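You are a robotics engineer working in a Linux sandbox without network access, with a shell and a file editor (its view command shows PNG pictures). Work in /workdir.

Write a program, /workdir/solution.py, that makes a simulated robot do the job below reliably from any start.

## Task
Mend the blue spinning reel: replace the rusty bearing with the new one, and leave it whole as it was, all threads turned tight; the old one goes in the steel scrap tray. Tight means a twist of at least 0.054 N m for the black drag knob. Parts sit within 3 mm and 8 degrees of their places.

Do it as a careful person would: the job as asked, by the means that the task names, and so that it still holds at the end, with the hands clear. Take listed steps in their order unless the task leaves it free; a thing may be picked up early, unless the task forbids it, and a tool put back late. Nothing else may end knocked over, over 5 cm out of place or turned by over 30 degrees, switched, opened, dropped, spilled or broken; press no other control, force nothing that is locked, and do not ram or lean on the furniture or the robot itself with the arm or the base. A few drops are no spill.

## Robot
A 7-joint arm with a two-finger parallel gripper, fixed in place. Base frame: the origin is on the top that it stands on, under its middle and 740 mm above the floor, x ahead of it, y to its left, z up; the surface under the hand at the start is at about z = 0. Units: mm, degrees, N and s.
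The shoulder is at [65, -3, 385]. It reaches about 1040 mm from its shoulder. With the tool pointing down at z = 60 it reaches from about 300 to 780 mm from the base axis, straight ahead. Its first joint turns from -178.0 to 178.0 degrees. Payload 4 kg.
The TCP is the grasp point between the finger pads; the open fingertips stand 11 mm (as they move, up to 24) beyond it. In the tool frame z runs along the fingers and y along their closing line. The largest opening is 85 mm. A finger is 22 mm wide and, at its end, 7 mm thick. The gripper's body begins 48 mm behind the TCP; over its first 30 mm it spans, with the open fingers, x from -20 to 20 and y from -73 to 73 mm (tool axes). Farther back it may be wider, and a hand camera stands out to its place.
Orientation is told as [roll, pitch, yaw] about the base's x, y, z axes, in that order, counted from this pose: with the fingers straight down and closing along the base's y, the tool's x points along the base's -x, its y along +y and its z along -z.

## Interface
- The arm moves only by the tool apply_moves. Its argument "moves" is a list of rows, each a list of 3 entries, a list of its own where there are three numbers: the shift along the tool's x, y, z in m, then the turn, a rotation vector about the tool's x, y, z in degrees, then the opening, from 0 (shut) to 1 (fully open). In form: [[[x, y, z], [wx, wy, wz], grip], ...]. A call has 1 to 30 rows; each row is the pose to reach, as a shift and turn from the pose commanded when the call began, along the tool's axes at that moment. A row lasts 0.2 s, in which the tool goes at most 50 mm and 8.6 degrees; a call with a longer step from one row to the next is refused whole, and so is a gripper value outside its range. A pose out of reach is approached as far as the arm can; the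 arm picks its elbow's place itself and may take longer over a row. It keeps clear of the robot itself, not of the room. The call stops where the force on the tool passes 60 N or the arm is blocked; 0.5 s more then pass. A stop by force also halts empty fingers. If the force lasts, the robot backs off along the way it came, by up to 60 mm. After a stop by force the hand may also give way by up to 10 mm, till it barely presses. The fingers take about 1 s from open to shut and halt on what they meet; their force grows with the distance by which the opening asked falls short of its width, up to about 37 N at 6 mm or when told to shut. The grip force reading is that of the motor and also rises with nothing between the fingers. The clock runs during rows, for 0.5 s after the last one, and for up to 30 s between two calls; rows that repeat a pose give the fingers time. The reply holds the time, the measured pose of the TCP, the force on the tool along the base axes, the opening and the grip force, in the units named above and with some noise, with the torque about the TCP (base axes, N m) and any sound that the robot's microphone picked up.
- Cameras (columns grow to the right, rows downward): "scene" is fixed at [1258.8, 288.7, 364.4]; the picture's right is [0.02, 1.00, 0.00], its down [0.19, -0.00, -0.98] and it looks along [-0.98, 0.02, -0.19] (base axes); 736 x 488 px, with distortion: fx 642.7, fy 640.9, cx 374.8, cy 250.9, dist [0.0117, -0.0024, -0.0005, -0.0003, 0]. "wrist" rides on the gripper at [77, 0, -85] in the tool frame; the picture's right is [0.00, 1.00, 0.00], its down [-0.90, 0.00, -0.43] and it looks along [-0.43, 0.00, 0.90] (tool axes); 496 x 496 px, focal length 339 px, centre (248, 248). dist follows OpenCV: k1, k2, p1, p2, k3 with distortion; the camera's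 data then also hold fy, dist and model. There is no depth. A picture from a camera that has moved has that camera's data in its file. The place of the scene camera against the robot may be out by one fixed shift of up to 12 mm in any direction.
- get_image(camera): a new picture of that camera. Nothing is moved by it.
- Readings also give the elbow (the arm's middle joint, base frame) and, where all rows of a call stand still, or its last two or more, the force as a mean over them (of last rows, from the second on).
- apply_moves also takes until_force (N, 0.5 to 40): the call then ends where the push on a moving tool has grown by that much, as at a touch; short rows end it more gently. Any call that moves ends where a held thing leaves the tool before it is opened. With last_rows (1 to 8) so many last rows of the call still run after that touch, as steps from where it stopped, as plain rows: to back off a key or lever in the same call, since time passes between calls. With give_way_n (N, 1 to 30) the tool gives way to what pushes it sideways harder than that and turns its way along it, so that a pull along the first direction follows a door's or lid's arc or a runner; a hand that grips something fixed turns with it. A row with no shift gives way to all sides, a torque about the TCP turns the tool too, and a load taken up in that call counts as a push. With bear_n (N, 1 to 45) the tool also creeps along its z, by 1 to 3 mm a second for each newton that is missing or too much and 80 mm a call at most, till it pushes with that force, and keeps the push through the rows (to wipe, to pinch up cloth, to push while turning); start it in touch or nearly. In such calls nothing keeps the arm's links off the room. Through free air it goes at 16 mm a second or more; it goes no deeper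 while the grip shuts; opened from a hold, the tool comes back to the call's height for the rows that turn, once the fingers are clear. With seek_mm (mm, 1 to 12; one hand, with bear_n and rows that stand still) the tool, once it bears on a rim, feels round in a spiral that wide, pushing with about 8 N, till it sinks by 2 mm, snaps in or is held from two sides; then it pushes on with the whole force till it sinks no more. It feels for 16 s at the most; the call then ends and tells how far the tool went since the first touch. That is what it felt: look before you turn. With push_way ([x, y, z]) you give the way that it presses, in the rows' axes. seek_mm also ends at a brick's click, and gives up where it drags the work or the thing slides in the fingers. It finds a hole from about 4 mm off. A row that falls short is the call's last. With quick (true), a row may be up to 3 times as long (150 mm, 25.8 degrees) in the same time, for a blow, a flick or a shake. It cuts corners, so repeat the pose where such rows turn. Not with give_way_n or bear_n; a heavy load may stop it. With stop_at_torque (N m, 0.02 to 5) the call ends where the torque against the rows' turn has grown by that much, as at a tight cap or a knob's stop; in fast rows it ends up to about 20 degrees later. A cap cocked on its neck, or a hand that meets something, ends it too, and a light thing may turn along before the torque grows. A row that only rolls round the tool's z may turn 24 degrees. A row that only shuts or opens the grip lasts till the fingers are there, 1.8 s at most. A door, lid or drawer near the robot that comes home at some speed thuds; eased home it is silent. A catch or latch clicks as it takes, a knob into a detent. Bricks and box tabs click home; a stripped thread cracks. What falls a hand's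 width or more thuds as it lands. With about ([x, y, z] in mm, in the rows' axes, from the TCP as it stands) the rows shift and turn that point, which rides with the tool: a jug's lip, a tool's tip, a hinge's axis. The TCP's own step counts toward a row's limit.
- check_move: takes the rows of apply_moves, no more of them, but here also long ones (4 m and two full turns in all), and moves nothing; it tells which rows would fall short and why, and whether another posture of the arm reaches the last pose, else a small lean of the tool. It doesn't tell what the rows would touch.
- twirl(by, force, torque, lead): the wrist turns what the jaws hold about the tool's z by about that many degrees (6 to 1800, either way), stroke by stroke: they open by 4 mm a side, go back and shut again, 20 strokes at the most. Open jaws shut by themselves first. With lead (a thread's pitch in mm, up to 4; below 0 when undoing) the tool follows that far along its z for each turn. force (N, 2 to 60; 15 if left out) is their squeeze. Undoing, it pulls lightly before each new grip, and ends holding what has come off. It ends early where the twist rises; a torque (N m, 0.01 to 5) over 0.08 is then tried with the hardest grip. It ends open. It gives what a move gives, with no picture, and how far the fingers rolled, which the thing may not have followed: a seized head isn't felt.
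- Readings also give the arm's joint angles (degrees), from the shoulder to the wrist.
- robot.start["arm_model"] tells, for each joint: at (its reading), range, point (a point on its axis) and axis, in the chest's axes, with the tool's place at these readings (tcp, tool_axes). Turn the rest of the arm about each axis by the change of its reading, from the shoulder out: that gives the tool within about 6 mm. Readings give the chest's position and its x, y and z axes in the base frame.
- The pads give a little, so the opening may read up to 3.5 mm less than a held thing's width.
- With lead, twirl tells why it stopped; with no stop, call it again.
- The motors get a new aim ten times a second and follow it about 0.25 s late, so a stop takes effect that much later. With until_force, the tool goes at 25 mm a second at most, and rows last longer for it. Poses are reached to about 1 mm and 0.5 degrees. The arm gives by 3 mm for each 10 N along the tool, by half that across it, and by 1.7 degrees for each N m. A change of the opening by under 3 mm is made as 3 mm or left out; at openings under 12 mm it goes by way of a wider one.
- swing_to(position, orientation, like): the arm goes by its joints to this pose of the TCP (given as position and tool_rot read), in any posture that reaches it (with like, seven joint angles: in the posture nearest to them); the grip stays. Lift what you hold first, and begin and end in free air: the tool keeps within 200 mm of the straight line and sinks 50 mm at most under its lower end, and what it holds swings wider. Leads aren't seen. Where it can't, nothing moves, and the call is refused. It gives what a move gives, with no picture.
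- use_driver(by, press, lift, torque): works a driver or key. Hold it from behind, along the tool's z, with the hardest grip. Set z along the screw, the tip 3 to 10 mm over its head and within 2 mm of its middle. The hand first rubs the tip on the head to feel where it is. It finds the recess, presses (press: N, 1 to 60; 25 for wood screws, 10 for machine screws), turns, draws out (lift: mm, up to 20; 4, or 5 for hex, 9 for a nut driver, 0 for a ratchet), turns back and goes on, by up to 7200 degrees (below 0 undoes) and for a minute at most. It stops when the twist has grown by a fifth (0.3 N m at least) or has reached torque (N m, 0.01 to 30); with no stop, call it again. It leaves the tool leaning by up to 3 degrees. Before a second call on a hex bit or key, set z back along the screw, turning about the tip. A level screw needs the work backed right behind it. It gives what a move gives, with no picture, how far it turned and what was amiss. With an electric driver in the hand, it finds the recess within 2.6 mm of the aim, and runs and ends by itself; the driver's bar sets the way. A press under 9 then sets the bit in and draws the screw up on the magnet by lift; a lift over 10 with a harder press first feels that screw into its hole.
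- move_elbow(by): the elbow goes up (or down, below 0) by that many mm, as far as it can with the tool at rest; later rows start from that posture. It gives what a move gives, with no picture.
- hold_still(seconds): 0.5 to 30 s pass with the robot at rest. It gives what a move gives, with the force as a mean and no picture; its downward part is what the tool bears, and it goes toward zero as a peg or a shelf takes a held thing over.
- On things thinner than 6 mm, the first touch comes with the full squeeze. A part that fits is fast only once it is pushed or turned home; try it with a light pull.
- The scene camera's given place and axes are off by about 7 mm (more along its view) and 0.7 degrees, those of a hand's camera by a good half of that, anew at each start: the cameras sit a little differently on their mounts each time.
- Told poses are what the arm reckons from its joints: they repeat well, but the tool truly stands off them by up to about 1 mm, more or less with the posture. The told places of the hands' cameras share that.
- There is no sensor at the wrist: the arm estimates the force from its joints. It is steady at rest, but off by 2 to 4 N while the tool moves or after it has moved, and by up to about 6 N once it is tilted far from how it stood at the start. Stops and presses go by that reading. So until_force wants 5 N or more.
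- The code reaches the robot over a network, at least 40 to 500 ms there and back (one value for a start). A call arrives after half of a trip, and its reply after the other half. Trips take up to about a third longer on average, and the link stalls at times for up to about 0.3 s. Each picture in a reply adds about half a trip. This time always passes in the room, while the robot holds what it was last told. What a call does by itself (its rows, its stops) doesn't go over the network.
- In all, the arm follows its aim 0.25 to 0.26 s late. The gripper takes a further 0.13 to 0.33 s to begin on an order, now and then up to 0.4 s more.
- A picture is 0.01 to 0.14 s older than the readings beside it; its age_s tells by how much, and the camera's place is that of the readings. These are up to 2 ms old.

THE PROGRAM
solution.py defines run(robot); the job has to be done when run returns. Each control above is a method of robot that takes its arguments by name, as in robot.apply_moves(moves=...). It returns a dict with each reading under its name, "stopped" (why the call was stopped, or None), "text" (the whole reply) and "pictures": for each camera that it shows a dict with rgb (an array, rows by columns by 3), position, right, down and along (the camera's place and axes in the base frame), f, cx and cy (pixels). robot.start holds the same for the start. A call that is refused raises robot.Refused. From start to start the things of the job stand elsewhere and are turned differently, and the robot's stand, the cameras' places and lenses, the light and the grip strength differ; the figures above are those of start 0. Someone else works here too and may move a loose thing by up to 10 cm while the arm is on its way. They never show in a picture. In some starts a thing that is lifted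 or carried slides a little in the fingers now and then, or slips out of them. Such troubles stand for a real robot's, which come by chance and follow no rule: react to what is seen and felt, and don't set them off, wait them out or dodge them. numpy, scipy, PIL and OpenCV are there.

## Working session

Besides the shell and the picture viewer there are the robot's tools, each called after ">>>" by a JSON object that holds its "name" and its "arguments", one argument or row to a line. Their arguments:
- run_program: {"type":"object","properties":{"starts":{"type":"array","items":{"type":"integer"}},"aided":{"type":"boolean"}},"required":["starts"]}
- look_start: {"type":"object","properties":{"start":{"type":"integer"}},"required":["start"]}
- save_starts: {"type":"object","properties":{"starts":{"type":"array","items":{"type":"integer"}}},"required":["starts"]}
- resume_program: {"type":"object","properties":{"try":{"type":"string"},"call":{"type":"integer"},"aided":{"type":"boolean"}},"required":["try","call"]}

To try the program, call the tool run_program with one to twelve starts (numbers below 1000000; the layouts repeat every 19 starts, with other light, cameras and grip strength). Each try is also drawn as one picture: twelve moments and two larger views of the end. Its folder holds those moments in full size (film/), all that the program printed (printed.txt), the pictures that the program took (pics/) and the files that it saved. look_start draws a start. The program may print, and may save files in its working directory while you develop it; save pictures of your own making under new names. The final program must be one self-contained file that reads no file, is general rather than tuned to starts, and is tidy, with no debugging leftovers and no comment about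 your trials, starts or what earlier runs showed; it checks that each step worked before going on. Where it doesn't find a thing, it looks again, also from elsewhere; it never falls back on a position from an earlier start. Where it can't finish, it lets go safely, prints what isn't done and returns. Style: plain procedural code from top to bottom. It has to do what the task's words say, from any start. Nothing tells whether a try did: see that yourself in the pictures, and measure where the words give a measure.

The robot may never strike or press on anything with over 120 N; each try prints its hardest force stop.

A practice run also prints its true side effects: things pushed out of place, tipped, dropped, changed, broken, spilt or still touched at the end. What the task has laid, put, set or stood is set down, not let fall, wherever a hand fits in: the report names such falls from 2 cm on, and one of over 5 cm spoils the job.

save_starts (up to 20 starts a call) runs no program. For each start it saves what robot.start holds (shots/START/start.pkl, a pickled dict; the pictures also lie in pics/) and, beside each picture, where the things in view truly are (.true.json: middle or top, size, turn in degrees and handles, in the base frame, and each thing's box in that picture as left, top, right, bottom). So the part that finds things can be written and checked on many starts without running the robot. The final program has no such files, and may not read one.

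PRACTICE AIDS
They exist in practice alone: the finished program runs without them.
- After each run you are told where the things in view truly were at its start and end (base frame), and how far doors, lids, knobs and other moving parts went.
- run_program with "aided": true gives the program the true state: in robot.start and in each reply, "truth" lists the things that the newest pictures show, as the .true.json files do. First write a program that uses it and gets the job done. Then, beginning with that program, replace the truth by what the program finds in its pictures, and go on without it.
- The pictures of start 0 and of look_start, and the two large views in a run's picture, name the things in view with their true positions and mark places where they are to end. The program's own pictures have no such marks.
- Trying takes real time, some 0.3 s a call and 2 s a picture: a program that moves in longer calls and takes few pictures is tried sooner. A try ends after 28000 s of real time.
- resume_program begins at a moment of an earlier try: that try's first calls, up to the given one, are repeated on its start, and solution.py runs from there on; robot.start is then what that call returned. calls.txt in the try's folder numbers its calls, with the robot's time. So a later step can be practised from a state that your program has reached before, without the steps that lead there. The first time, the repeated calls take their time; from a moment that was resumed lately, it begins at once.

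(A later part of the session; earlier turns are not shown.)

```bash
cd /workdir; cat src/c_motion.py src/d_look.py
```

```text
# ---------------------------------------------------------------- the hand and what is in its way

def hand_axes(yaw, lean=0.0):
    """Tool axes for fingers that point down; a positive lean tips them toward the camera's side."""
    return Rotation.from_euler("ZY", [yaw, lean], degrees=True).as_matrix() @ np.diag([-1.0, 1.0, -1.0])


def tip_reach(width):
    """How far the fingertips stand beyond the TCP at an opening."""
    return float(np.interp(width, [20, 38, 50, 60, 72, 85], [24.4, 23.1, 21.3, 19.3, 15.8, 11.0]))


def hand_points(opening, tip):
    """Points on the undersides of the hand, in tool axes."""
    half = opening / 2
    plates = [(-11, 11, half - 6, half + 7, tip), (-11, 11, half, half + 14, tip - 7),
              (-20, 20, 0, half + 32, tip - 42), (-20, 20, 0, 73, -48), (-38, 38, 0, 40, -95),
              (-56, -30, 0, 20, -83), (64, 102, 0, 26, -76), (0, 80, 0, 46, -143)]
    return np.array([(x, side * y, z) for x0, x1, y0, y1, z in plates for side in (-1, 1)
                     for x in np.linspace(x0, x1, 5) for y in np.linspace(y0, y1, 4)])


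def reel_shapes():
    return [placed(shape, S.reel) for shape in REEL_SHAPES]


def part_shapes(skip=()):
    return [(*place[:2], 0, 0, 0, PARTS[name]["radius"], place[2] + PARTS[name]["height"])
            for name, place in S.places.items() if name not in skip]


def tray_walls():
    if S.tray is None:
        return []
    length, width = TRAY_HALF
    walls = [(side * (length - 2), 0, 0, 0, width - 3, 3, TRAY_TOP + 6) for side in (-1, 1)]
    walls += [(0, side * (width - 2), 0, length - 3, 0, 3, TRAY_TOP + 6) for side in (-1, 1)]
    return [placed(wall, S.tray) for wall in walls]


def obstacles(skip=()):
    leaflet = [placed(shape, S.reel) for shape in LEAFLET_SHAPES]
    return reel_shapes() + leaflet + tray_walls() + part_shapes(skip) + S.blocked


def supports():
    """The flat tops that a part may lie on, the highest first."""
    tray = [] if S.tray is None else [placed((*box(TRAY_HALF, -3, 8), TRAY_FLOOR), S.tray)]
    return [placed(STAND, S.reel), *tray, placed((*box(BOARD_HALF), BOARD_TOP), S.board), (*disc(5000), 0.0)]


def reachable(position, axes):
    wrist = position - S.hand_length * axes[:, 2]
    return 300 < np.linalg.norm(wrist - S.shoulder) < S.arm_length - 9


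def clearance(position, axes, points, shapes):
    """The hand's least distance from the shapes as it comes down along its axis to a pose."""
    hand = position + points @ axes.T
    least = 50.0
    for top in supports():
        low = hand[:, 2] < top[6] + 0.7
        if low.any():
            least = min(least, outside(hand[low], top).min() * 4)
    way = hand - np.arange(0, 161, 40)[:, None, None] * axes[:, 2]
    for shape in shapes:
        least = min(least, np.maximum(outside(way, shape), way[..., 2] - shape[6]).min())
    return least


def wrist_angle(position, yaw):
    """How far a yaw at a position is from the middle of the wrist's range."""
    return wrap(yaw - bearing_of(position - S.shoulder) - 180)


def unwound(position, yaw):
    """The same yaw, counted so that turning to it stays within the wrist's range."""
    return bearing_of(position - S.shoulder) + 180 + wrist_angle(position, yaw)


def choose_pose(point, width, opening, yaws, leans=(0,), bites=(3,), slides=(0,), skip=(), lean_wanted=None):
    """The best clear hand pose with point between the pads, bite deep and slide off their middle."""
    tip = tip_reach(width)
    points, shapes = hand_points(opening, tip), obstacles(skip)
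    options = []
    for yaw, lean, bite, slide in itertools.product(yaws, leans, bites, slides):
        turn = abs(unwound(point, yaw) - S.yaw)
        off = abs(lean - lean_wanted(yaw)) / 3 if lean_wanted else abs(lean) + 30 * (lean != 0)
        if abs(wrist_angle(point, yaw)) < 145:
            options.append((off + 3 * abs(slide) + 5 * (3 - bite) + 0.04 * turn, yaw, lean, bite, slide))
    best, best_cost = None, np.inf
    for cost, yaw, lean, bite, slide in sorted(options):
        if cost >= best_cost:
            break
        axes = hand_axes(yaw, lean)
        offset = -axes @ (slide, 0, tip - bite)
        if not reachable(point + offset, axes):
            continue
        room = clearance(point + offset, axes, points, shapes)
        cost += 2 * max(0, 15 - room) + 8 * max(0, 5 - room)
        if room > 0 and cost < best_cost:
            best_cost = cost
            best = SimpleNamespace(offset=offset, yaw=yaw, lean=lean, slide=slide, bite=bite, room=room, cost=cost)
    return best


# ---------------------------------------------------------------- moving

def take_in(reply, as_aim=False):
    """Keep a reply's readings; after a stop, the pose that it tells is the commanded one."""
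    S.reply = reply
    S.position = np.array(reply["position"], float)
    S.axes = Rotation.from_euler("xyz", reply["tool_rot"], degrees=True).as_matrix() @ hand_axes(0)
    if as_aim or reply["stopped"]:
        S.aim, S.aim_axes = S.position.copy(), S.axes
        S.yaw += wrap(bearing_of(S.axes[:, 1]) - 90 - S.yaw)
        S.lean = float(np.degrees(np.arcsin(S.axes[2, 0])))
    if S.held and S.grip == 0 and reply["width"] < S.held.width - 3:
        name, S.held = S.held.name, None
        S.places.pop(name, None)
        S.last_seen[name] = at_height(S.position, BOARD_TOP)
        raise Setback(f"the {name} slipped out of the fingers")
    return reply


def send(poses, **options):
    """One call through a list of (position, axes); tells whether it was stopped."""
    rows = [[(S.aim_axes.T @ (position - S.aim) / 1000).tolist(),
             Rotation.from_matrix(S.aim_axes.T @ axes).as_rotvec(degrees=True).tolist(), S.grip]
            for position, axes in poses]
    reply = S.robot.apply_moves(moves=rows, **options)
    S.aim, S.aim_axes = poses[-1]
    return bool(take_in(reply)["stopped"])


def glide(position, yaw=None, lean=None, step=35.0, turn=7.0, **options):
    """Go straight to a pose by step mm and turn degrees a row; tells whether it was stopped."""
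    start = np.array([*S.aim, S.yaw, S.lean])
    end = np.array([*position, S.yaw if yaw is None else yaw, S.lean if lean is None else lean])
    count = int(np.ceil(max(np.linalg.norm((end - start)[:3]) / step, np.linalg.norm((end - start)[3:]) / turn, 1)))
    way = np.linspace(start, end, count + 1)[1:]
    per_call = int(min(30, 170 // turn))
    for first in range(0, count, per_call):
        rows = way[first:first + per_call]
        S.yaw, S.lean = rows[-1][3:]
        if send([(row[:3], hand_axes(*row[3:])) for row in rows], **options):
            return True
    return False


def move(position, yaw=None, lean=None, step=35.0):
    """Go to a pose through free air, and make sure that the hand is there."""
    yaw, lean = S.yaw if yaw is None else yaw, S.lean if lean is None else lean
    for _ in range(3):
        if glide(position, yaw, lean, step):
            raise Setback("the hand met something on its way")
        miss = np.linalg.norm(S.position - position)
        askew = Rotation.from_matrix(S.axes.T @ hand_axes(yaw, lean)).magnitude()
        if miss < 1.4 and askew < np.radians(0.6):
            return
        take_in(S.reply, as_aim=True)
    if miss > 4 or askew > np.radians(2):
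        raise Setback("the arm does not reach its aim")


def settle(position):
    """Trim the hand's place across its axis to within half a millimetre."""
    for _ in range(3):
        miss = position - S.position
        miss -= S.axes[:, 2] * (miss @ S.axes[:, 2])
        if np.linalg.norm(miss) < 0.5:
            return
        glide(S.aim + 0.7 * miss)


def feel(distance, force=6.0, step=4.0):
    """Go along the fingers till a touch; tells how much of the distance is left."""
    way = hand_axes(S.yaw, S.lean)[:, 2]
    start, end = S.position, S.aim + distance * way
    stopped = glide(end, step=step, until_force=force)
    return abs(distance) - abs((S.position - start) @ way) if stopped else 0.0


def set_grip(opening):
    S.grip = opening / 85
    send([(S.aim, S.aim_axes)])
    return S.reply["width"]


def withdraw():
    """Back out along the fingers till the hand and what it holds are over everything."""
    z = TRAVEL_Z + (22 if S.held and S.held.name == "spool" else 0)
    way = hand_axes(S.yaw, S.lean)[:, 2]
    if S.aim[2] < z - 3:
        move(S.aim + way * (z - S.aim[2]) / way[2], step=25)


def within_reach(position, lean_axes=hand_axes(0)):
    """The position, drawn in toward the robot as far as the arm needs."""
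    inward = -heading(bearing_of(position - S.shoulder))
    for shift in range(0, 400, 5):
        if reachable(position + shift * inward, lean_axes):
            return position + shift * inward
    return position


def travel(position, yaw, lean=0.0):
    """Go over everything to a pose that is itself over everything."""
    withdraw()
    if abs(S.lean) > 2:
        move(within_reach(S.aim), lean=0.0)
    move(within_reach(position) if lean else position, unwound(position, yaw), 0.0)
    if lean:
        move(position, lean=lean)


def travel_over(position, yaw, lean):
    """Go to where the hand can come down along its own axis to a position."""
    withdraw()
    way = hand_axes(yaw, lean)[:, 2]
    z = TRAVEL_Z + (22 if S.held and S.held.name == "spool" else 0)
    travel(position + way * (z - position[2]) / way[2], yaw, lean)


def unwind_arm(near):
    """Bring the arm into its plain posture, elbow up and wrist mid-range, high over a place."""
    yaw = unwound(near, bearing_of(near - S.shoulder) + 180)
    high = within_reach(at_height(near, 420))
    move(within_reach(at_height(S.aim, max(S.aim[2], 400))), lean=0.0)
    try:
        reply = S.robot.swing_to(position=high.tolist(), orientation=[0.0, 0.0, wrap(yaw)],
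                                 like=[yaw - 180, 30.0, 0.0, 70.0, 0.0, 80.0, 0.0])
        S.yaw = yaw
        take_in(reply, as_aim=True)
    except S.robot.Refused:
        move(S.aim, unwound(S.aim, yaw))
    move(high, yaw, 0.0)


# ---------------------------------------------------------------- looking for things

def prepared(picture, on_hand=True):
    """A picture with its camera's error, and a mask of where the fingers leave it clear."""
    clear = np.ones(picture["rgb"].shape[:2], np.uint8)
    if on_hand:
        half, tip = S.reply["width"] / 2, tip_reach(S.reply["width"])
        picture = dict(picture, error=S.camera_error)
        for side in (-1, 1):
            for outline in ([(11, half, tip), (11, half + 14, tip), (11, half + 14, tip - 38), (11, half, tip - 38),
                             (-11, half, tip - 38), (-11, half, tip)],
                            [(20, half + 4, tip - 36), (20, half + 32, tip - 40), (20, 73, -55), (20, 4, -55)]):
                corners = project(picture, S.position + (np.array(outline) * (1, side, 1)) @ S.axes.T)
                cv2.fillConvexPoly(clear, cv2.convexHull(np.round(corners).astype(np.int32)), 0)
        clear[440:] = 0
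    return dict(picture, clear=clear, error=S.camera_error if on_hand else np.zeros(6))


def snap(name="wrist"):
    picture = prepared(S.robot.get_image(camera=name)["pictures"][name], name == "wrist")
    keep(picture)  #D
    return picture


def view_pose(point, z, yaw, slant):
    """Where the TCP stands, at height z, when the camera sees a point at a slant from the vertical."""
    return at_height(point + (77 - (z + 85 - point[2]) * np.tan(np.radians(slant))) * heading(yaw), z)


def look_at(point, slant=12.0, z=TRAVEL_Z, unlike=()):
    """A picture of a point from above, past the reel, and from a side unlike those of other pictures."""
    z += 22 if S.held and S.held.name == "spool" else 0
    rim = point + 18 * np.array([heading(angle) for angle in range(0, 360, 90)])
    options = []
    for yaw, lean in itertools.product(S.yaw + np.arange(-180, 180, 20), (0, 20)):
        axes = hand_axes(yaw, lean)
        position = within_reach(view_pose(point, z, yaw, slant) + 0.5 * lean * (heading(yaw) * -3 + UP), axes)
        along = axes @ (-0.43, 0, 0.903)
        view = dict(position=position + axes @ (77, 0, -85), right=axes[:, 1], down=np.cross(along, axes[:, 1]),
                    along=along, f=340, cx=248, cy=248, error=np.zeros(6))
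        pixels = project(view, rim)
        sight = (point - view["position"]) / (point - view["position"])[2]
        alike = sum(max(0, 0.35 - np.linalg.norm(sight - (point - other["position"]) / (point - other["position"])[2]))
                    for other in unlike)
        cost = (0.1 * abs(unwound(position, yaw) - S.yaw) + lean + 300 * alike
                + 100 * hidden(view, rim, reel_shapes() if S.reel is not None else []).mean()
                + max(0, 35 - pixels.min(), pixels[:, 0].max() - 460, pixels[:, 1].max() - 275))
        if abs(wrist_angle(position, yaw)) < 140:
            options.append((cost, yaw, lean, position))
    for _, yaw, lean, position in sorted(options, key=lambda option: option[0]):
        if S.reel is None or clearance(position, hand_axes(yaw, lean), hand_points(85, 50), obstacles()) > 10:
            travel(position, yaw, lean)
            return snap()
    raise Setback("there is no room to look from")


def find_board():
    """Find the board and the reel on it, from high above."""
    guesses = [mat_middle(snap("scene")), mat_middle(snap())]
    guesses = [guess for guess in guesses if guess is not None and 250 < np.linalg.norm(guess[:2]) < 950]
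    guesses += [S.shoulder * (1, 1, 0) + 520 * heading(angle) for angle in (0, 40, -40, 80, -80, 120, -120)]
    for guess in guesses:
        unwind_arm(guess)
        middle = mat_middle(snap())
        if middle is not None and find_reel(middle):
            return
    raise GiveUp("the reel was not found")


def find_reel(near):
    pictures = []
    for _ in range(3):
        pictures.append(look_at(at_height(near, BOARD_TOP), 12, 400, pictures))
        board_score, board = fit_board(pictures[-1], near)
        reel_score, reel = fit_reel(pictures[-1], board if board_score > 0.5 else near)
        dbg("board", board_score, board, "reel", reel_score, reel)  #D
        if board_score > 0.55 and reel_score > 0.85:
            S.board, S.reel = board, reel
            return True
        near = board if board_score > 0.4 else near
    return False


def calibrate_camera():
    """Find the shaft and the error of the camera's mount, by seeing the knob from several sides."""
    face = at_height(S.reel, PARTS["drag knob"]["seat"] + PARTS["drag knob"]["face"])
    middle = unwound(face, bearing_of(face - S.shoulder) + 180)
    views = []
    for turn, z, slant in ((0, 330, 18), (100, 245, 26), (0, 245, 2), (0, 245, 26), (-100, 245, 26)):
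        travel(view_pose(face, z, middle + turn, slant), middle + turn)
        picture = snap()
        score, found = fit_face([picture], "drag knob", face, 14 if views else 30)
        dbg("cal", score, found)  #D
        if score > 0.45:
            face = found if not views else face
            views.append((picture, project(picture, found)))
    if len(views) < 4:
        raise Setback("the drag knob was not seen on the reel")

    def misses(x):
        seen = [project(picture, (x[6], x[7], face[2]), x[:6]) - pixel for picture, pixel in views]
        return np.concatenate([*seen, x[:3] / 4, x[3:6] / 0.3])

    fit = least_squares(misses, np.r_[np.zeros(6), face[:2]], loss="soft_l1")
    dbg("calibrated", fit.x, fit.fun)  #D
    if np.abs(fit.fun[:-6]).max() > 4:
        raise Setback("the views of the drag knob disagree")
    S.camera_error = fit.x[:6]
    S.reel[:2] = fit.x[6:]


def tour():
    """Places to look at so as to see all of the board and the table round it."""
    spots = [(130, -80), (130, 50), (-20, -115), (-165, -70), (-165, 50), (-20, 85), (240, -10), (-270, 0)]
    return [at_height(placed((u, v, 0), S.reel), BOARD_TOP) for u, v in spots]


def find_tray():
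    """Look for the tray where it was last, then all round; a second look from above confirms it."""
    pictures = []
    for spot in ([] if S.tray is None else [at_height(S.tray, BOARD_TOP)]) + 2 * tour():
        pictures.append(look_at(spot, 10, 300, pictures[-8:-7]))
        score, pose = fit_tray(pictures[-1], spot, 200)
        dbg("tray", score, pose)  #D
        if score > 0.5 and np.linalg.norm(pose[:2] - spot[:2]) > 40:
            score, pose = fit_tray(look_at(at_height(pose, BOARD_TOP), 8, 300), pose, 60)
            dbg("tray again", score, pose)  #D
        if score > 0.55:
            S.tray = pose
            return
    raise GiveUp("the scrap tray was not found")


def likely_places(picture, name, near):
    """Where in a picture a loose part may lie, the likeliest first."""
    part = PARTS[name]
    circles, contrast, points = face_scores(picture, name, at_height(near, BOARD_TOP + part["face"]), 190, 1.0)
    score = np.minimum(circles, 0.6) + 0.6 * contrast
    if name != "drag knob" and name != "spool":              # a patch of its colour may be the part aslant
        colours, seen, _ = flat_view(picture, at_height(near, BOARD_TOP + part["face"]), 190, 1.0)
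        shade, radius = tint(colours, part["tint"][0]) * seen, np.linalg.norm(grid(24, 1.0), axis=-1)
        patch = mean_within(shade, seen, radius < 9) - 2 * mean_within(shade, seen, (radius > 16) & (radius < 24))
        score = np.maximum(score, np.minimum(0.3 + 1.5 * patch, 0.62))
    off_limits = hidden(picture, points[::2, ::2], reel_shapes())
    off_limits |= outside(points[::2, ::2], placed(LEAFLET_SHAPES[0], S.reel)) < -10
    off_limits |= outside(points[::2, ::2], placed(box(BOARD_HALF), S.board)) > 130
    score[::2, ::2][off_limits] = 0
    score *= ~off_limits.repeat(2, axis=0).repeat(2, axis=1)[:len(score), :len(score)]
    for shape in part_shapes(skip=(name,)):
        score[outside(points, shape) < 0] *= 0.8
    places = []
    while len(places) < 3 and score.max() > 0.45:
        value, place = peak(score, points)
        dbg("  likely", name, value, place)  #D
        places.append(place)
        score[np.linalg.norm(points - place, axis=-1) < part["radius"] + 12] = 0
    return places


def is_part(pictures, name, face, axes):
    """Whether a fitted face is the part's: its circles in every picture, its colour in one at least."""
    maps = [face_scores(picture, name, face, 0.5, 0.5, axes) for picture in pictures]
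    circles, contrast = [m[0][1, 1] for m in maps], [m[1][1, 1] for m in maps]
    dbg("  is_part", name, face, axes[:, 2], np.array(circles), np.array(contrast))  #D
    return min(circles) > 0.18 and np.mean(circles) > 0.3 and max(contrast) > 0.25


def fit_lie(pictures, name, near):
    """How a part lies: the middle and the axes of its face, flat unless a slant fits clearly better."""
    ray = camera(pictures[0])[0] - near
    flat_score, flat = max((fit_face(pictures, name, near + ray * rise / ray[2], 5, step=0.7)
                            for rise in range(-18, 23, 2)), key=lambda found: found[0])
    best = (flat_score + 0.12, flat, 0, 0)
    if flat_score < 0.85:
        for tilt, toward in itertools.product((25, 45, 65), range(0, 360, 30)):
            for rise in range(-20, 17, 4):
                score, face = fit_face(pictures, name, near + ray * rise / ray[2], 5, axes=tilted(tilt, toward), step=1.0)
                if score > best[0]:
                    best = (score, face, tilt, toward)
    _, face, tilt, toward = best
    if tilt:
        _, face, tilt, toward = max(((*fit_face(pictures, name, face, 3, (-1.5, 0, 1.5), tilted(a, b), 0.7), a, b)
                                     for a in tilt + np.arange(-14, 15, 7) for b in toward + np.arange(-20, 21, 10)),
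                                    key=lambda found: found[0])
    dbg("  lie", name, flat_score, best[0], face, tilt, toward)  #D
    return SimpleNamespace(face=face, tilt=tilt, toward=toward, axes=tilted(tilt, toward), pictures=pictures)


def find_part(name):
    """Look for a loose part where it was last, then all round; tells how it lies."""
    pictures, tried = [], []
    for spot in ([S.last_seen[name]] if name in S.last_seen else []) + 2 * tour():
        pictures.append(look_at(spot, 2, unlike=pictures[-8:-7]))
        for place in likely_places(pictures[-1], name, spot):
            if sum(np.linalg.norm(place - other) < 12 for other in tried) >= 2:
                continue
            tried.append(place)
            lie = fit_lie([pictures[-1], look_at(place, 24, unlike=pictures[-1:])], name, place)
            if is_part(lie.pictures, name, lie.face, lie.axes):
                S.places[name] = S.last_seen[name] = lie.face - PARTS[name]["face"] * lie.axes[:, 2]
                return lie
    S.places.pop(name, None)
    return None


def working_yaw():
    """The yaw at which the fingers close along the reel, between the arms of its rotor."""
    shaft = at_height(S.reel, 0)
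    yaws = [S.reel[2] + 90, S.reel[2] - 90]
    return unwound(shaft, yaws[0] if abs(wrist_angle(shaft, yaws[0])) < 125 else yaws[1])


def top_part():
    return S.stack[-1] if S.stack else "collar"


def sight_shaft(yaw):
    """Look at the top part on the shaft and take the shaft's place from it; None if it is not there."""
    name = top_part()
    face = at_height(S.reel, PARTS[name]["seat"] + PARTS[name]["face"])
    z = TRAVEL_Z + (22 if S.held and S.held.name == "spool" else 0)
    travel(view_pose(face, z, yaw, 8 if S.held else 18), yaw)
    picture = snap()
    _, face = fit_face([picture], name, face, 14)
    if not is_part([picture], name, face, np.eye(3)) and not is_part([snap()], name, face, np.eye(3)):
        return None
    S.reel[:2] = face[:2]
    return picture


def find_shaft(yaw):
    """As sight_shaft, but looks for the reel anew if it is not where it was."""
    picture = sight_shaft(yaw)
    if picture is None and find_reel(S.reel):
        picture = sight_shaft(yaw)
    if picture is None:
        raise Setback(f"the {top_part()} was not seen on the reel")
    return picture


def height_on_shaft(name, yaw):
    """How far a part is over its seat, from two views; None if it is not on the shaft."""
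    face = at_height(S.reel, PARTS[name]["seat"] + PARTS[name]["face"])
    pictures = []
    for slant in (24, -2):
        travel(view_pose(face, TRAVEL_Z + 10, yaw, slant), yaw)
        pictures.append(snap())
    _, found = fit_face(pictures, name, face, 5, np.arange(-6, SHAFT_TOP + 6 - PARTS[name]["seat"], 1.0))
    dbg("height on shaft", name, found - face)  #D
    return found[2] - face[2] if is_part(pictures, name, found, np.eye(3)) else None


def offset_in_hand(picture):
    """Where the held part's axis is from the TCP, or None if it does not sit square in the fingers."""
    name = S.held.name
    centre = S.position + (PARTS[name]["face"] - S.held.drop) * UP
    score, face = fit_face([dict(picture, clear=np.ones_like(picture["clear"]))], name, centre, 7)
    offset = at_height(face - centre, 0)
    dbg("in hand", name, score, S.axes.T @ offset)  #D
    return offset if score > 0.3 else None
```

```bash
cd /workdir; cat src/e_task.py src/dev.py
```

```text
# ---------------------------------------------------------------- handling parts

def close_on(name, underside, width=None, square=True):
    """Shut the fingers on a part whose underside is at a height, and check that they hold it."""
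    width = PARTS[name]["width"] if width is None else width
    found = set_grip(0)
    if abs(found - width) > (2.5 if square else 4.0):
        set_grip(max(found + 12, PARTS[name]["opening"]))
        raise Setback(f"the fingers closed to {found} mm and missed the {name}")
    S.held = SimpleNamespace(name=name, width=found, drop=S.position[2] - underside, square=square,
                             lean=S.lean, slide=0.0, bite=3.0)
    S.places.pop(name, None)
    S.turned[name] = S.turned.get(name, 0.0) - S.yaw


def let_go():
    name, width = S.held.name, S.held.width
    S.held = None
    S.turned[name] += S.yaw
    set_grip(max(width + 11, PARTS[name]["opening"] - 4))


def lower(position, early, late):
    """Come down along the fingers to a touch that is due between early mm before and late mm past a position."""
    way = hand_axes(S.yaw, S.lean)[:, 2]
    for _ in range(3):
        if feel((position - S.aim) @ way - early, 8.0) < 1:
            break
    else:
        return False
    for _ in range(3):
        if feel((position - S.aim) @ way + late, 5.5, 1.5) == 0 or (position - S.position) @ way < 1.5:
            break
    return True


def pick_up(name):
    """Find a loose part and take hold of it; it may not sit square in the fingers."""
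    part = PARTS[name]
    lie = find_part(name)
    if lie is None:
        raise GiveUp(f"the {name} was not found")
    hold, width, opening = part["hold"], part["width"], part["opening"]
    yaws, pose = np.arange(0, 360, 10), None
    if not lie.tilt:
        grips = fin_direction(lie.pictures[-1], lie.face) + np.array([0, 180]) if name == "drag knob" else yaws
        pose = choose_pose(lie.face + (hold - part["face"]) * UP, width, opening, grips, skip=(name,))
    square = pose is not None and pose.room > 3
    if not square:
        if name == "drag knob":                              # by its rim, since the fin is badly placed
            hold, width, opening = 4.0, 35.0, 47.0
        pose = choose_pose(lie.face + (hold - part["face"]) * lie.axes[:, 2], width, opening,
                           (lie.toward, lie.toward + 180) if lie.tilt else yaws, range(-35, 36, 5),
                           (3, 1.5, 0), (0, -3, 3, -6, 6), (name,),
                           (lambda yaw: lie.tilt * np.cos(np.radians(yaw - lie.toward))) if lie.tilt else None)
    if pose is None:
        raise Setback(f"there is no room to grip the {name}")
    dbg("grasp", name, square, pose)  #D
    way = hand_axes(pose.yaw, pose.lean)[:, 2]
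    to_grip = (hold - part["face"]) * lie.axes[:, 2] + pose.offset
    travel_over(lie.face + to_grip, pose.yaw, pose.lean)
    set_grip(opening + 6)
    move(lie.face + to_grip - 55 * way)

    picture = snap()
    _, face = fit_face([picture, *lie.pictures], name, lie.face, 4, np.arange(-4, 4.1, 1), lie.axes)
    if not lie.tilt:
        tops = [top[6] + part["face"] for top in supports() if outside(face, top) < 3]
        face[2] = next((top for top in tops if abs(top - face[2]) < 3), face[2])
    _, face = fit_face([picture], name, face, 3, axes=lie.axes)
    if not is_part([picture, lie.pictures[-1]], name, face, lie.axes):
        raise Setback(f"the {name} is no longer where it was")
    if name == "drag knob" and square:
        move(S.aim, S.yaw + wrap(fin_direction(picture, face) - S.yaw, 180))
    position = face + to_grip
    set_grip(opening)
    move(position - 40 * way)
    feel(25, 8.0)
    settle(position)
    if feel((position - S.aim) @ way, 6.0, 3.0) > 2.5:
        S.tray_is_stale = True
        raise Setback(f"the fingers met something beside the {name}")
    close_on(name, face[2] - part["face"], width, square)
    S.held.lean = pose.lean - lie.tilt * np.cos(np.radians(pose.yaw - lie.toward))
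    S.held.slide, S.held.bite, S.held.hold = pose.slide, pose.bite, hold
    move(S.aim - 25 * way, step=8)


def free_spot():
    """A place on the board for the held part, near the shaft and apart from other things, with a hand pose."""
    held, part = S.held, PARTS[S.held.name]
    offsets = grid(220, 10).reshape(-1, 2)
    spots = at_height(S.board, BOARD_TOP) + offsets[:, :1] * heading(S.board[2]) + offsets[:, 1:] * heading(S.board[2] + 90)
    spots = spots[outside(spots, placed(box(BOARD_HALF), S.board)) < -part["radius"] - 6]
    cost = np.linalg.norm(spots[:, :2] - S.reel[:2], axis=1)
    tray = [] if S.tray is None else [placed((*box(TRAY_HALF), TRAY_TOP), S.tray)]
    loose = [(shape, 48 if held.name == "spool" or shape[6] > 50 else 30) for shape in tray + part_shapes() + S.blocked]
    for shape, wanted in loose + [(shape, 14) for shape in [placed(STAND, S.reel), *reel_shapes()]]:
        gap = outside(spots, shape) - part["radius"]
        cost += 5 * np.maximum(wanted - gap, 0) + 1e4 * (gap < 8)
    cost += 60 * (outside(spots, placed(LEAFLET_SHAPES[0], S.reel)) < 75)
    leans = (0,) if held.square else range(-35, 36, 5)
    hold = getattr(held, "hold", part["hold"])
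    best = None
    for index in np.argsort(cost)[:120]:
        if cost[index] > 1e4 or (best and cost[index] > best[0]):
            break
        point = spots[index] + (hold + 2 * (not held.square)) * UP
        pose = choose_pose(point, held.width, held.width + 14, S.yaw + np.arange(-180, 180, 15), leans, (held.bite,),
                           (held.slide,), lean_wanted=lambda yaw: held.lean)
        if pose and reachable(point + 60 * UP, hand_axes(0)) and (not best or cost[index] + 3 * pose.cost < best[0]):
            best = (cost[index] + 3 * pose.cost, spots[index], point + pose.offset, pose)
    if best is None:
        raise GiveUp(f"there is no room on the board for the {held.name}")
    return best[1:]


def put_down():
    """Set the held part down on a free place of the board."""
    name, radius = S.held.name, PARTS[S.held.name]["radius"]
    for _ in range(6):
        spot, position, pose = free_spot()
        dbg("spot", name, spot, pose)  #D
        travel_over(position + 30 * heading(pose.yaw) * (name == "spool"), pose.yaw, pose.lean)
        picture = snap()
        colours, seen, points = flat_view(picture, spot, radius + 20, 1.0)
        seen &= (outside(points, (*spot[:2], 0, 0, 0, radius + 14)) < 0) & ~hidden(picture, points, obstacles())
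        seen &= (outside(points, placed(box(BOARD_HALF), S.board)) < -7) & (outside(points, placed(STAND, S.reel)) > 8)
        taken = (tint(colours, "mat") < 0.2) & seen & (colours.min(axis=-1) > 0)
        dbg("  taken", taken.sum(), seen.sum())  #D
        if taken.sum() < 50:
            way = hand_axes(pose.yaw, pose.lean)[:, 2]
            travel_over(position, pose.yaw, pose.lean)
            move(position - 55 * way, step=25)
            if lower(position, 7 if S.held.square else 12, 8):
                let_go()
                S.places[name] = S.last_seen[name] = spot
                withdraw()
                return
        S.blocked.append((*spot[:2], 0, 0, 0, radius + 10, 60))
        S.tray_is_stale = True
    raise Setback(f"no free place was found for the {name}")


def fetch(name):
    """Pick a loose part up so that it sits square in the fingers, by way of a free place if need be."""
    for _ in range(4):
        pick_up(name)
        if S.held.square:
            return
        put_down()
    raise Setback(f"the {name} could not be gripped squarely")


def come_down_on_shaft(name, yaw, rise=0.0):
    """Bring the open fingers down round a part that sits on the shaft."""
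    part = PARTS[name]
    position = at_height(S.reel, part["seat"] + rise + part["hold"] - 3 + tip_reach(part["width"]))
    travel_over(position, yaw, 0.0)
    set_grip(part["opening"])
    move(at_height(position, max(position[2] + 14, SHAFT_TOP + 32)))
    settle(position)
    if feel(S.aim[2] - position[2], 7.0) > 2:
        raise Setback(f"the fingers met something beside the {name}")


def lift_off_shaft():
    """Draw the held part up off the shaft; tells whether it came."""
    for _ in range(3):
        if feel(S.aim[2] - S.held.drop - SHAFT_TOP - 6, 7.0) < 1:
            S.stack.remove(S.held.name)
            return True
    return False


def turn_strokes():
    """The yaws between which the hand turns the knob, half a turn apart."""
    middle = bearing_of(at_height(S.reel, 0) - S.shoulder) + 180
    return middle - 90, middle + 90


def grip_fin():
    """Look at the knob on the shaft and take hold of its fin."""
    low, high = turn_strokes()
    picture = find_shaft(S.yaw if low <= S.yaw <= high else low + 90)
    fin = fin_direction(picture, at_height(S.reel, 174.0 + S.knob_rise))
    come_down_on_shaft("drag knob", low + (fin - low) % 180, S.knob_rise)
    close_on("drag knob", PARTS["drag knob"]["seat"] + S.knob_rise)


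def regrip_fin(yaw):
    """Open wider than the fin is long, turn the empty hand by half a turn to yaw, and grip again."""
    held, S.held = S.held, None
    set_grip(46)
    shaft = at_height(S.reel, S.position[2])
    if glide(shaft, yaw, 0.0, turn=16):
        raise Setback("the hand met something while it turned back")
    settle(shaft)
    close_on("drag knob", S.position[2] - held.drop)


def turn_knob(yaw, turn, **options):
    """Turn the held knob to a yaw, following its thread; tells whether the turn was stopped."""
    start = S.yaw
    stopped = glide(S.aim + THREAD_PITCH * (yaw - start) / 360 * UP, yaw, turn=turn, **options)
    S.knob_rise = max(0.0, S.knob_rise + THREAD_PITCH * (S.yaw - start) / 360)
    return stopped


def knob_is_free():
    """Pull lightly: a knob that is on its thread holds the hand back."""
    before = S.position
    glide(at_height(S.aim, before[2] + 1.8))
    free = S.position[2] - before[2] > 0.9
    dbg("pull", S.position[2] - before[2], S.reply["contact_force"])  #D
    if not free:
        glide(at_height(S.aim, before[2]))
    return free


def unscrew_knob():
    grip_fin()
    low, high = turn_strokes()
    for _ in range(24):
        if turn_knob(high, 12):
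            raise Setback("the drag knob does not turn")
        if knob_is_free() and lift_off_shaft():
            return
        regrip_fin(low)
    raise GiveUp("the drag knob does not come off")


def take_off(name):
    """Take the top part off the shaft, and hold it."""
    if name == "drag knob":
        unscrew_knob()
        return
    find_shaft(working_yaw())
    come_down_on_shaft(name, working_yaw())
    close_on(name, PARTS[name]["seat"])
    if not lift_off_shaft():
        raise Setback(f"the {name} does not come off the shaft")


def bring_over_shaft(name, yaw):
    """Hold a part just over the tip of the shaft, with its bore in line; tells its offset in the hand."""
    for patience in (1.5, 2.5, 6.0):
        fetch(name)
        offset = offset_in_hand(find_shaft(yaw()))
        if offset is not None and np.linalg.norm(offset) < patience:
            position = at_height(S.reel - offset, SHAFT_TOP + S.held.drop + 7)
            move(at_height(position, S.aim[2]))
            move(position, step=15)
            settle(position)
            return offset
        S.held.square = False
        put_down()
    raise Setback(f"the {name} does not sit square in the fingers")


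def put_on(name):
    """Slide a loose part down the shaft to its seat, and let go of it."""
    def yaw():
        as_it_was = unwound(at_height(S.reel, 0), -S.turned[name])
        return as_it_was if name == "spool" and abs(wrist_angle(at_height(S.reel, 0), as_it_was)) < 140 else working_yaw()

    bring_over_shaft(name, yaw)
    seated = PARTS[name]["seat"] + S.held.drop
    feel(16, 5.5, 1.5)
    for _ in range(3):
        if S.position[2] < SHAFT_TOP + S.held.drop - 5:
            feel(S.position[2] - seated - 3, 6.0)
            feel(min(9, S.position[2] - seated + 5), 5.5, 1.5)
        if S.position[2] < seated + 2.5:
            break
        if not send([(S.aim, S.aim_axes)] * 3, bear_n=8, seek_mm=5):
            take_in(S.reply, as_aim=True)
            S.aim[2] -= 0.3 * S.reply["contact_force"][2]
            glide(at_height(S.aim, S.position[2]))
    dbg("seated", name, S.position[2] - seated)  #D
    if S.position[2] > seated + 8:
        raise Setback(f"the {name} does not go down the shaft")
    let_go()
    withdraw()


def twist():
    take_in(S.robot.hold_still(seconds=0.5))
    return S.reply["torque"][2]


def is_tight():
    """Turn on by single degrees: a knob that is home answers with a steeply rising twist."""
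    start = S.yaw
    glide(S.aim, start + 3, turn=1)
    glide(S.aim, start + 2, turn=1)
    slack = min(twist(), 0.1)
    for _ in range(8):
        glide(S.aim, S.yaw - 1, turn=0.5)
        grown = twist() - slack
        dbg("twist", S.yaw - start, grown, S.reply["torque"][2], S.reply["width"])  #D
        if grown > TIGHT_TWIST and S.reply["torque"][2] > TIGHT_TWIST:
            print(f"drag knob tightened with {grown:.2f} N m")
            return True
    return False


def start_knob():
    """Set the knob on the shaft and turn it till its thread has caught."""
    low, high = turn_strokes()
    offset = bring_over_shaft("drag knob", lambda: high)
    if feel(12, 5.5, 1.0) == 0:
        raise Setback("the drag knob did not meet the shaft")
    dbg("knob touch", S.position[2] - S.held.drop)  #D
    glide(S.aim - 1.3 * UP)
    shaft = S.aim + offset
    for yaw in np.linspace(high, low - 30, 4)[1:]:
        arm = Rotation.from_euler("z", yaw - high, degrees=True).apply(offset)
        glide(at_height(shaft - arm, S.aim[2] - 0.2), yaw)
    glide(at_height(S.aim, S.position[2]))
    if knob_is_free():
        raise Setback("the thread of the drag knob did not catch")
    S.knob_rise = S.position[2] - S.held.drop - PARTS["drag knob"]["seat"]
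    S.stack.append("drag knob")


def tighten_knob():
    if not S.held:
        grip_fin()
    low, high = turn_strokes()
    for _ in range(40):
        if S.yaw < low + 1:
            regrip_fin(S.yaw + 180)
        elif turn_knob(low, 7 if S.knob_rise > 1.8 else 2, stop_at_torque=TIGHT_TWIST) and is_tight():
            take_in(S.reply, as_aim=True)
            let_go()
            withdraw()
            return
    raise GiveUp("the drag knob does not come tight")


def put_in_tray():
    """Set the held rusty bearing down on the floor of the tray."""
    held = S.held
    find_tray()
    poses = []
    for u, v in itertools.product((0, -12, 12), (0, -9, 9)):
        point = at_height(placed((u, v, 0), S.tray), TRAY_FLOOR + 7)
        pose = choose_pose(point, held.width, held.width + 11, S.yaw + np.arange(-180, 180, 15), range(-30, 31, 5),
                           (held.bite,), (held.slide,), lean_wanted=lambda yaw: held.lean)
        if pose:
            poses.append((pose.cost + 0.3 * np.hypot(u, v), point + pose.offset - 2.5 * UP, pose))
    if not poses:
        raise Setback("there is no room for the hand over the scrap tray")
    _, position, pose = min(poses, key=lambda option: option[0])
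    dbg("tray pose", position, pose)  #D
    travel_over(position, pose.yaw, pose.lean)
    move(position - 75 * hand_axes(pose.yaw, pose.lean)[:, 2], step=25)
    score, tray = fit_tray(snap(), S.tray, 30)
    dbg("tray near", score, tray)  #D
    if score < 0.4 or np.linalg.norm(tray[:2] - S.tray[:2]) > 14 or not lower(position, 9, 14):
        raise Setback("the scrap tray is no longer where it was")
    let_go()
    S.last_seen[held.name] = at_height(S.position, TRAY_FLOOR)
    withdraw()


# ---------------------------------------------------------------- the steps of the job

def survey():
    find_board()
    calibrate_camera()
    find_tray()
    if find_part("new bearing") is None:
        raise GiveUp("the new bearing was not found")


def still_on_shaft(name):
    """After a setback, see whether a part that was lifted has come back onto the shaft."""
    if name not in S.stack and name not in S.places and height_on_shaft(name, working_yaw()) is not None:
        S.stack.append(name)
    return name in S.stack


def remove(name):
    """Take a part off the reel and park it."""
    if not S.held and still_on_shaft(name):
        take_off(name)
    if S.held:
        put_down()
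    elif find_part(name) is None:
        raise GiveUp(f"the {name} is lost")


def scrap(name):
    """Bring the rusty bearing into the tray, and see that it lies there."""
    if not S.held:
        take_off(name) if still_on_shaft(name) else pick_up(name)
    put_in_tray()
    check_scrap(name)


def check_scrap(name):
    if find_part(name) is None:
        raise GiveUp(f"the {name} is lost")
    find_tray()
    if outside(S.places[name], placed(box(TRAY_HALF), S.tray)) > -5:
        raise Setback(f"the {name} lies outside the scrap tray")


def fit(name):
    """Put a part on the shaft, and see that it is on its seat."""
    if S.held:
        S.held.square = False
        put_down()
    if not still_on_shaft(name):
        put_on(name)
        S.stack.append(name)
    rise = height_on_shaft(name, S.yaw)
    if rise is None:
        S.stack.remove(name)
        raise Setback(f"the {name} is not on the shaft")
    if abs(rise) > 2.5:
        come_down_on_shaft(name, working_yaw(), rise)
        close_on(name, PARTS[name]["seat"] + rise)
        lift_off_shaft()
        raise Setback(f"the {name} was not on its seat")


def screw_on(name):
    """Put the knob on, turn it tight, and see that it is down on the spool."""
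    if name not in S.stack:
        if S.held:
            S.held.square = False
            put_down()
        start_knob()
    tighten_knob()
    rise = height_on_shaft(name, S.yaw)
    if rise is None or abs(rise) > 2.5:
        raise GiveUp("the drag knob is tight but not down on the spool")


def attempt(step, *parts):
    """Do a step; after a setback, draw back and begin it anew."""
    for _ in range(7):
        try:
            if S.tray_is_stale and not S.held:
                S.tray_is_stale, S.blocked = False, []
                find_tray()
            step(*parts)
            return
        except Setback as setback:
            print(f"{setback}; trying again")
            draw_back()
    raise GiveUp("too many attempts failed")


def draw_back():
    """Go up and away; the knob is let go of if it is on its thread."""
    try:
        if S.held and S.held.name in S.stack:
            let_go()
        elif not S.held and S.reply["width"] < 20:
            set_grip(30)
        withdraw()
    except Setback as setback:
        print(setback)


def run(robot):
    model = robot.start["arm_model"]
    joints = np.array(model["point"]) + robot.start["chest position"]
    S.__dict__.clear()
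    S.__dict__.update(
        robot=robot, grip=1.0, held=None, yaw=0.0, camera_error=np.zeros(6),
        shoulder=at_height(joints[0], joints[1][2]), hand_length=np.linalg.norm(joints[5] - robot.start["position"]),
        arm_length=np.linalg.norm(joints[3] - joints[1]) + np.linalg.norm(joints[5] - joints[3]),
        board=None, reel=None, tray=None, tray_is_stale=False, blocked=[], places={}, last_seen={}, turned={},
        stack=["rusty bearing", "click gear", "spool", "drag knob"], knob_rise=0.0)
    take_in(robot.start, as_aim=True)
    S.yaw = bearing_of(S.position - S.shoulder) + 180 + model["at"][6]
    take_in(robot.start, as_aim=True)

    steps = [("find the reel, the tray and the new bearing", survey),
             ("take off the drag knob", remove, "drag knob"),
             ("take off the spool", remove, "spool"),
             ("take off the click gear", remove, "click gear"),
             ("put the rusty bearing in the scrap tray", scrap, "rusty bearing"),
             ("fit the new bearing", fit, "new bearing"),
             ("fit the click gear", fit, "click gear"),
             ("fit the spool", fit, "spool"),
             ("screw the drag knob tight", screw_on, "drag knob")]
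    for index, (words, step, *parts) in enumerate(steps):
        dbg("=====", words)  #D
        try:
            attempt(step, *parts)
        except (GiveUp, robot.Refused) as reason:
            print(f"Stopped: {reason}. Not done: {'; '.join(step[0] for step in steps[index:])}.")
            return
    print("The reel is mended.")

# ======== development wrapper
import pickle as _pk, time as _tm, traceback as _tb
np.set_printoptions(suppress=True, precision=2, linewidth=220)
_LOG = open('log.txt', 'w'); _N = [0]; _T = {}
def _f(x):
    if isinstance(x, (float, np.floating)): return '%.2f' % x
    if isinstance(x, SimpleNamespace): return ' '.join(f'{k}={_f(v)}' for k, v in vars(x).items())
    return str(x)
import builtins as _b
def dbg(*a): _b.print(*[_f(x) for x in a], file=_LOG, flush=True)
def print(*a): dbg('PRINT', *a); _b.print(*a)
def keep(p):
    _N[0] += 1
    d = {k: v for k, v in p.items() if k not in ('rgb', 'clear')}
    d.update(rgb=cv2.imencode('.png', p['rgb'])[1], clear=cv2.imencode('.png', p['clear'])[1], tcp=S.position, axes=S.axes, held=vars(S.held) if S.held else None, truth=_T.get('t'), reel=None if S.reel is None else S.reel.copy(), board=S.board, tray=S.tray, places=dict(S.places))
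    _pk.dump(d, open('p%03d.pkl' % _N[0], 'wb'))
    dbg('PIC', _N[0], ' | '.join('%s %s t%s y%s' % (t['name'].split()[-1] if 'bear' not in t['name'] and 'spool' not in t['name'] else t['name'].split()[0], t['centre'], t['tilt'], t['yaw']) for t in _T.get('t') or [] if 'centre' in t and not t['name'].startswith(('reel s', 'spinning'))).replace('.0', ''))
class _Wrap:
    def __init__(s, r): s.r = r; s.start = r.start; s.Refused = r.Refused
    def __getattr__(s, n):
        def call(**k):
            try: r = getattr(s.r, n)(**k)
            except s.r.Refused as e: dbg('REFUSED', n, e); raise
            _T['t'] = r.get('truth')
            if n != 'get_image':
                o = {a: b for a, b in k.items() if a != 'moves'}
                dbg('   .', n[:5], len(k.get('moves', [])), o or '', r['time'], r['position'], r['tool_rot'], 'F', r['contact_force'], 'Tz', r['torque'][2], 'w', r['width'], 'j', [round(r['joint angles'][i]) for i in (0, 2, 6)])
                std = ('time','position','tool_rot','contact_force','torque','width','grip_force','joint angles','elbow','chest','joints allow','mean force')
                ex = [l for l in r['text'].split('\n') if not l.startswith(std)]
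                if ex: dbg('     >>', ' | '.join(ex).replace("the force on the tool changed by as much as was asked; the commanded pose now lies on the row's line, as far along as the tool got", 'touch')[:300])
            return r
        return call
_run = run
def run(robot):
    t = _tm.process_time(); t1 = _tm.time()
    try: _run(_Wrap(robot))
    except Exception: dbg(_tb.format_exc()); raise
    finally: dbg('CPU', _tm.process_time() - t, 'wall', _tm.time() - t1)
```

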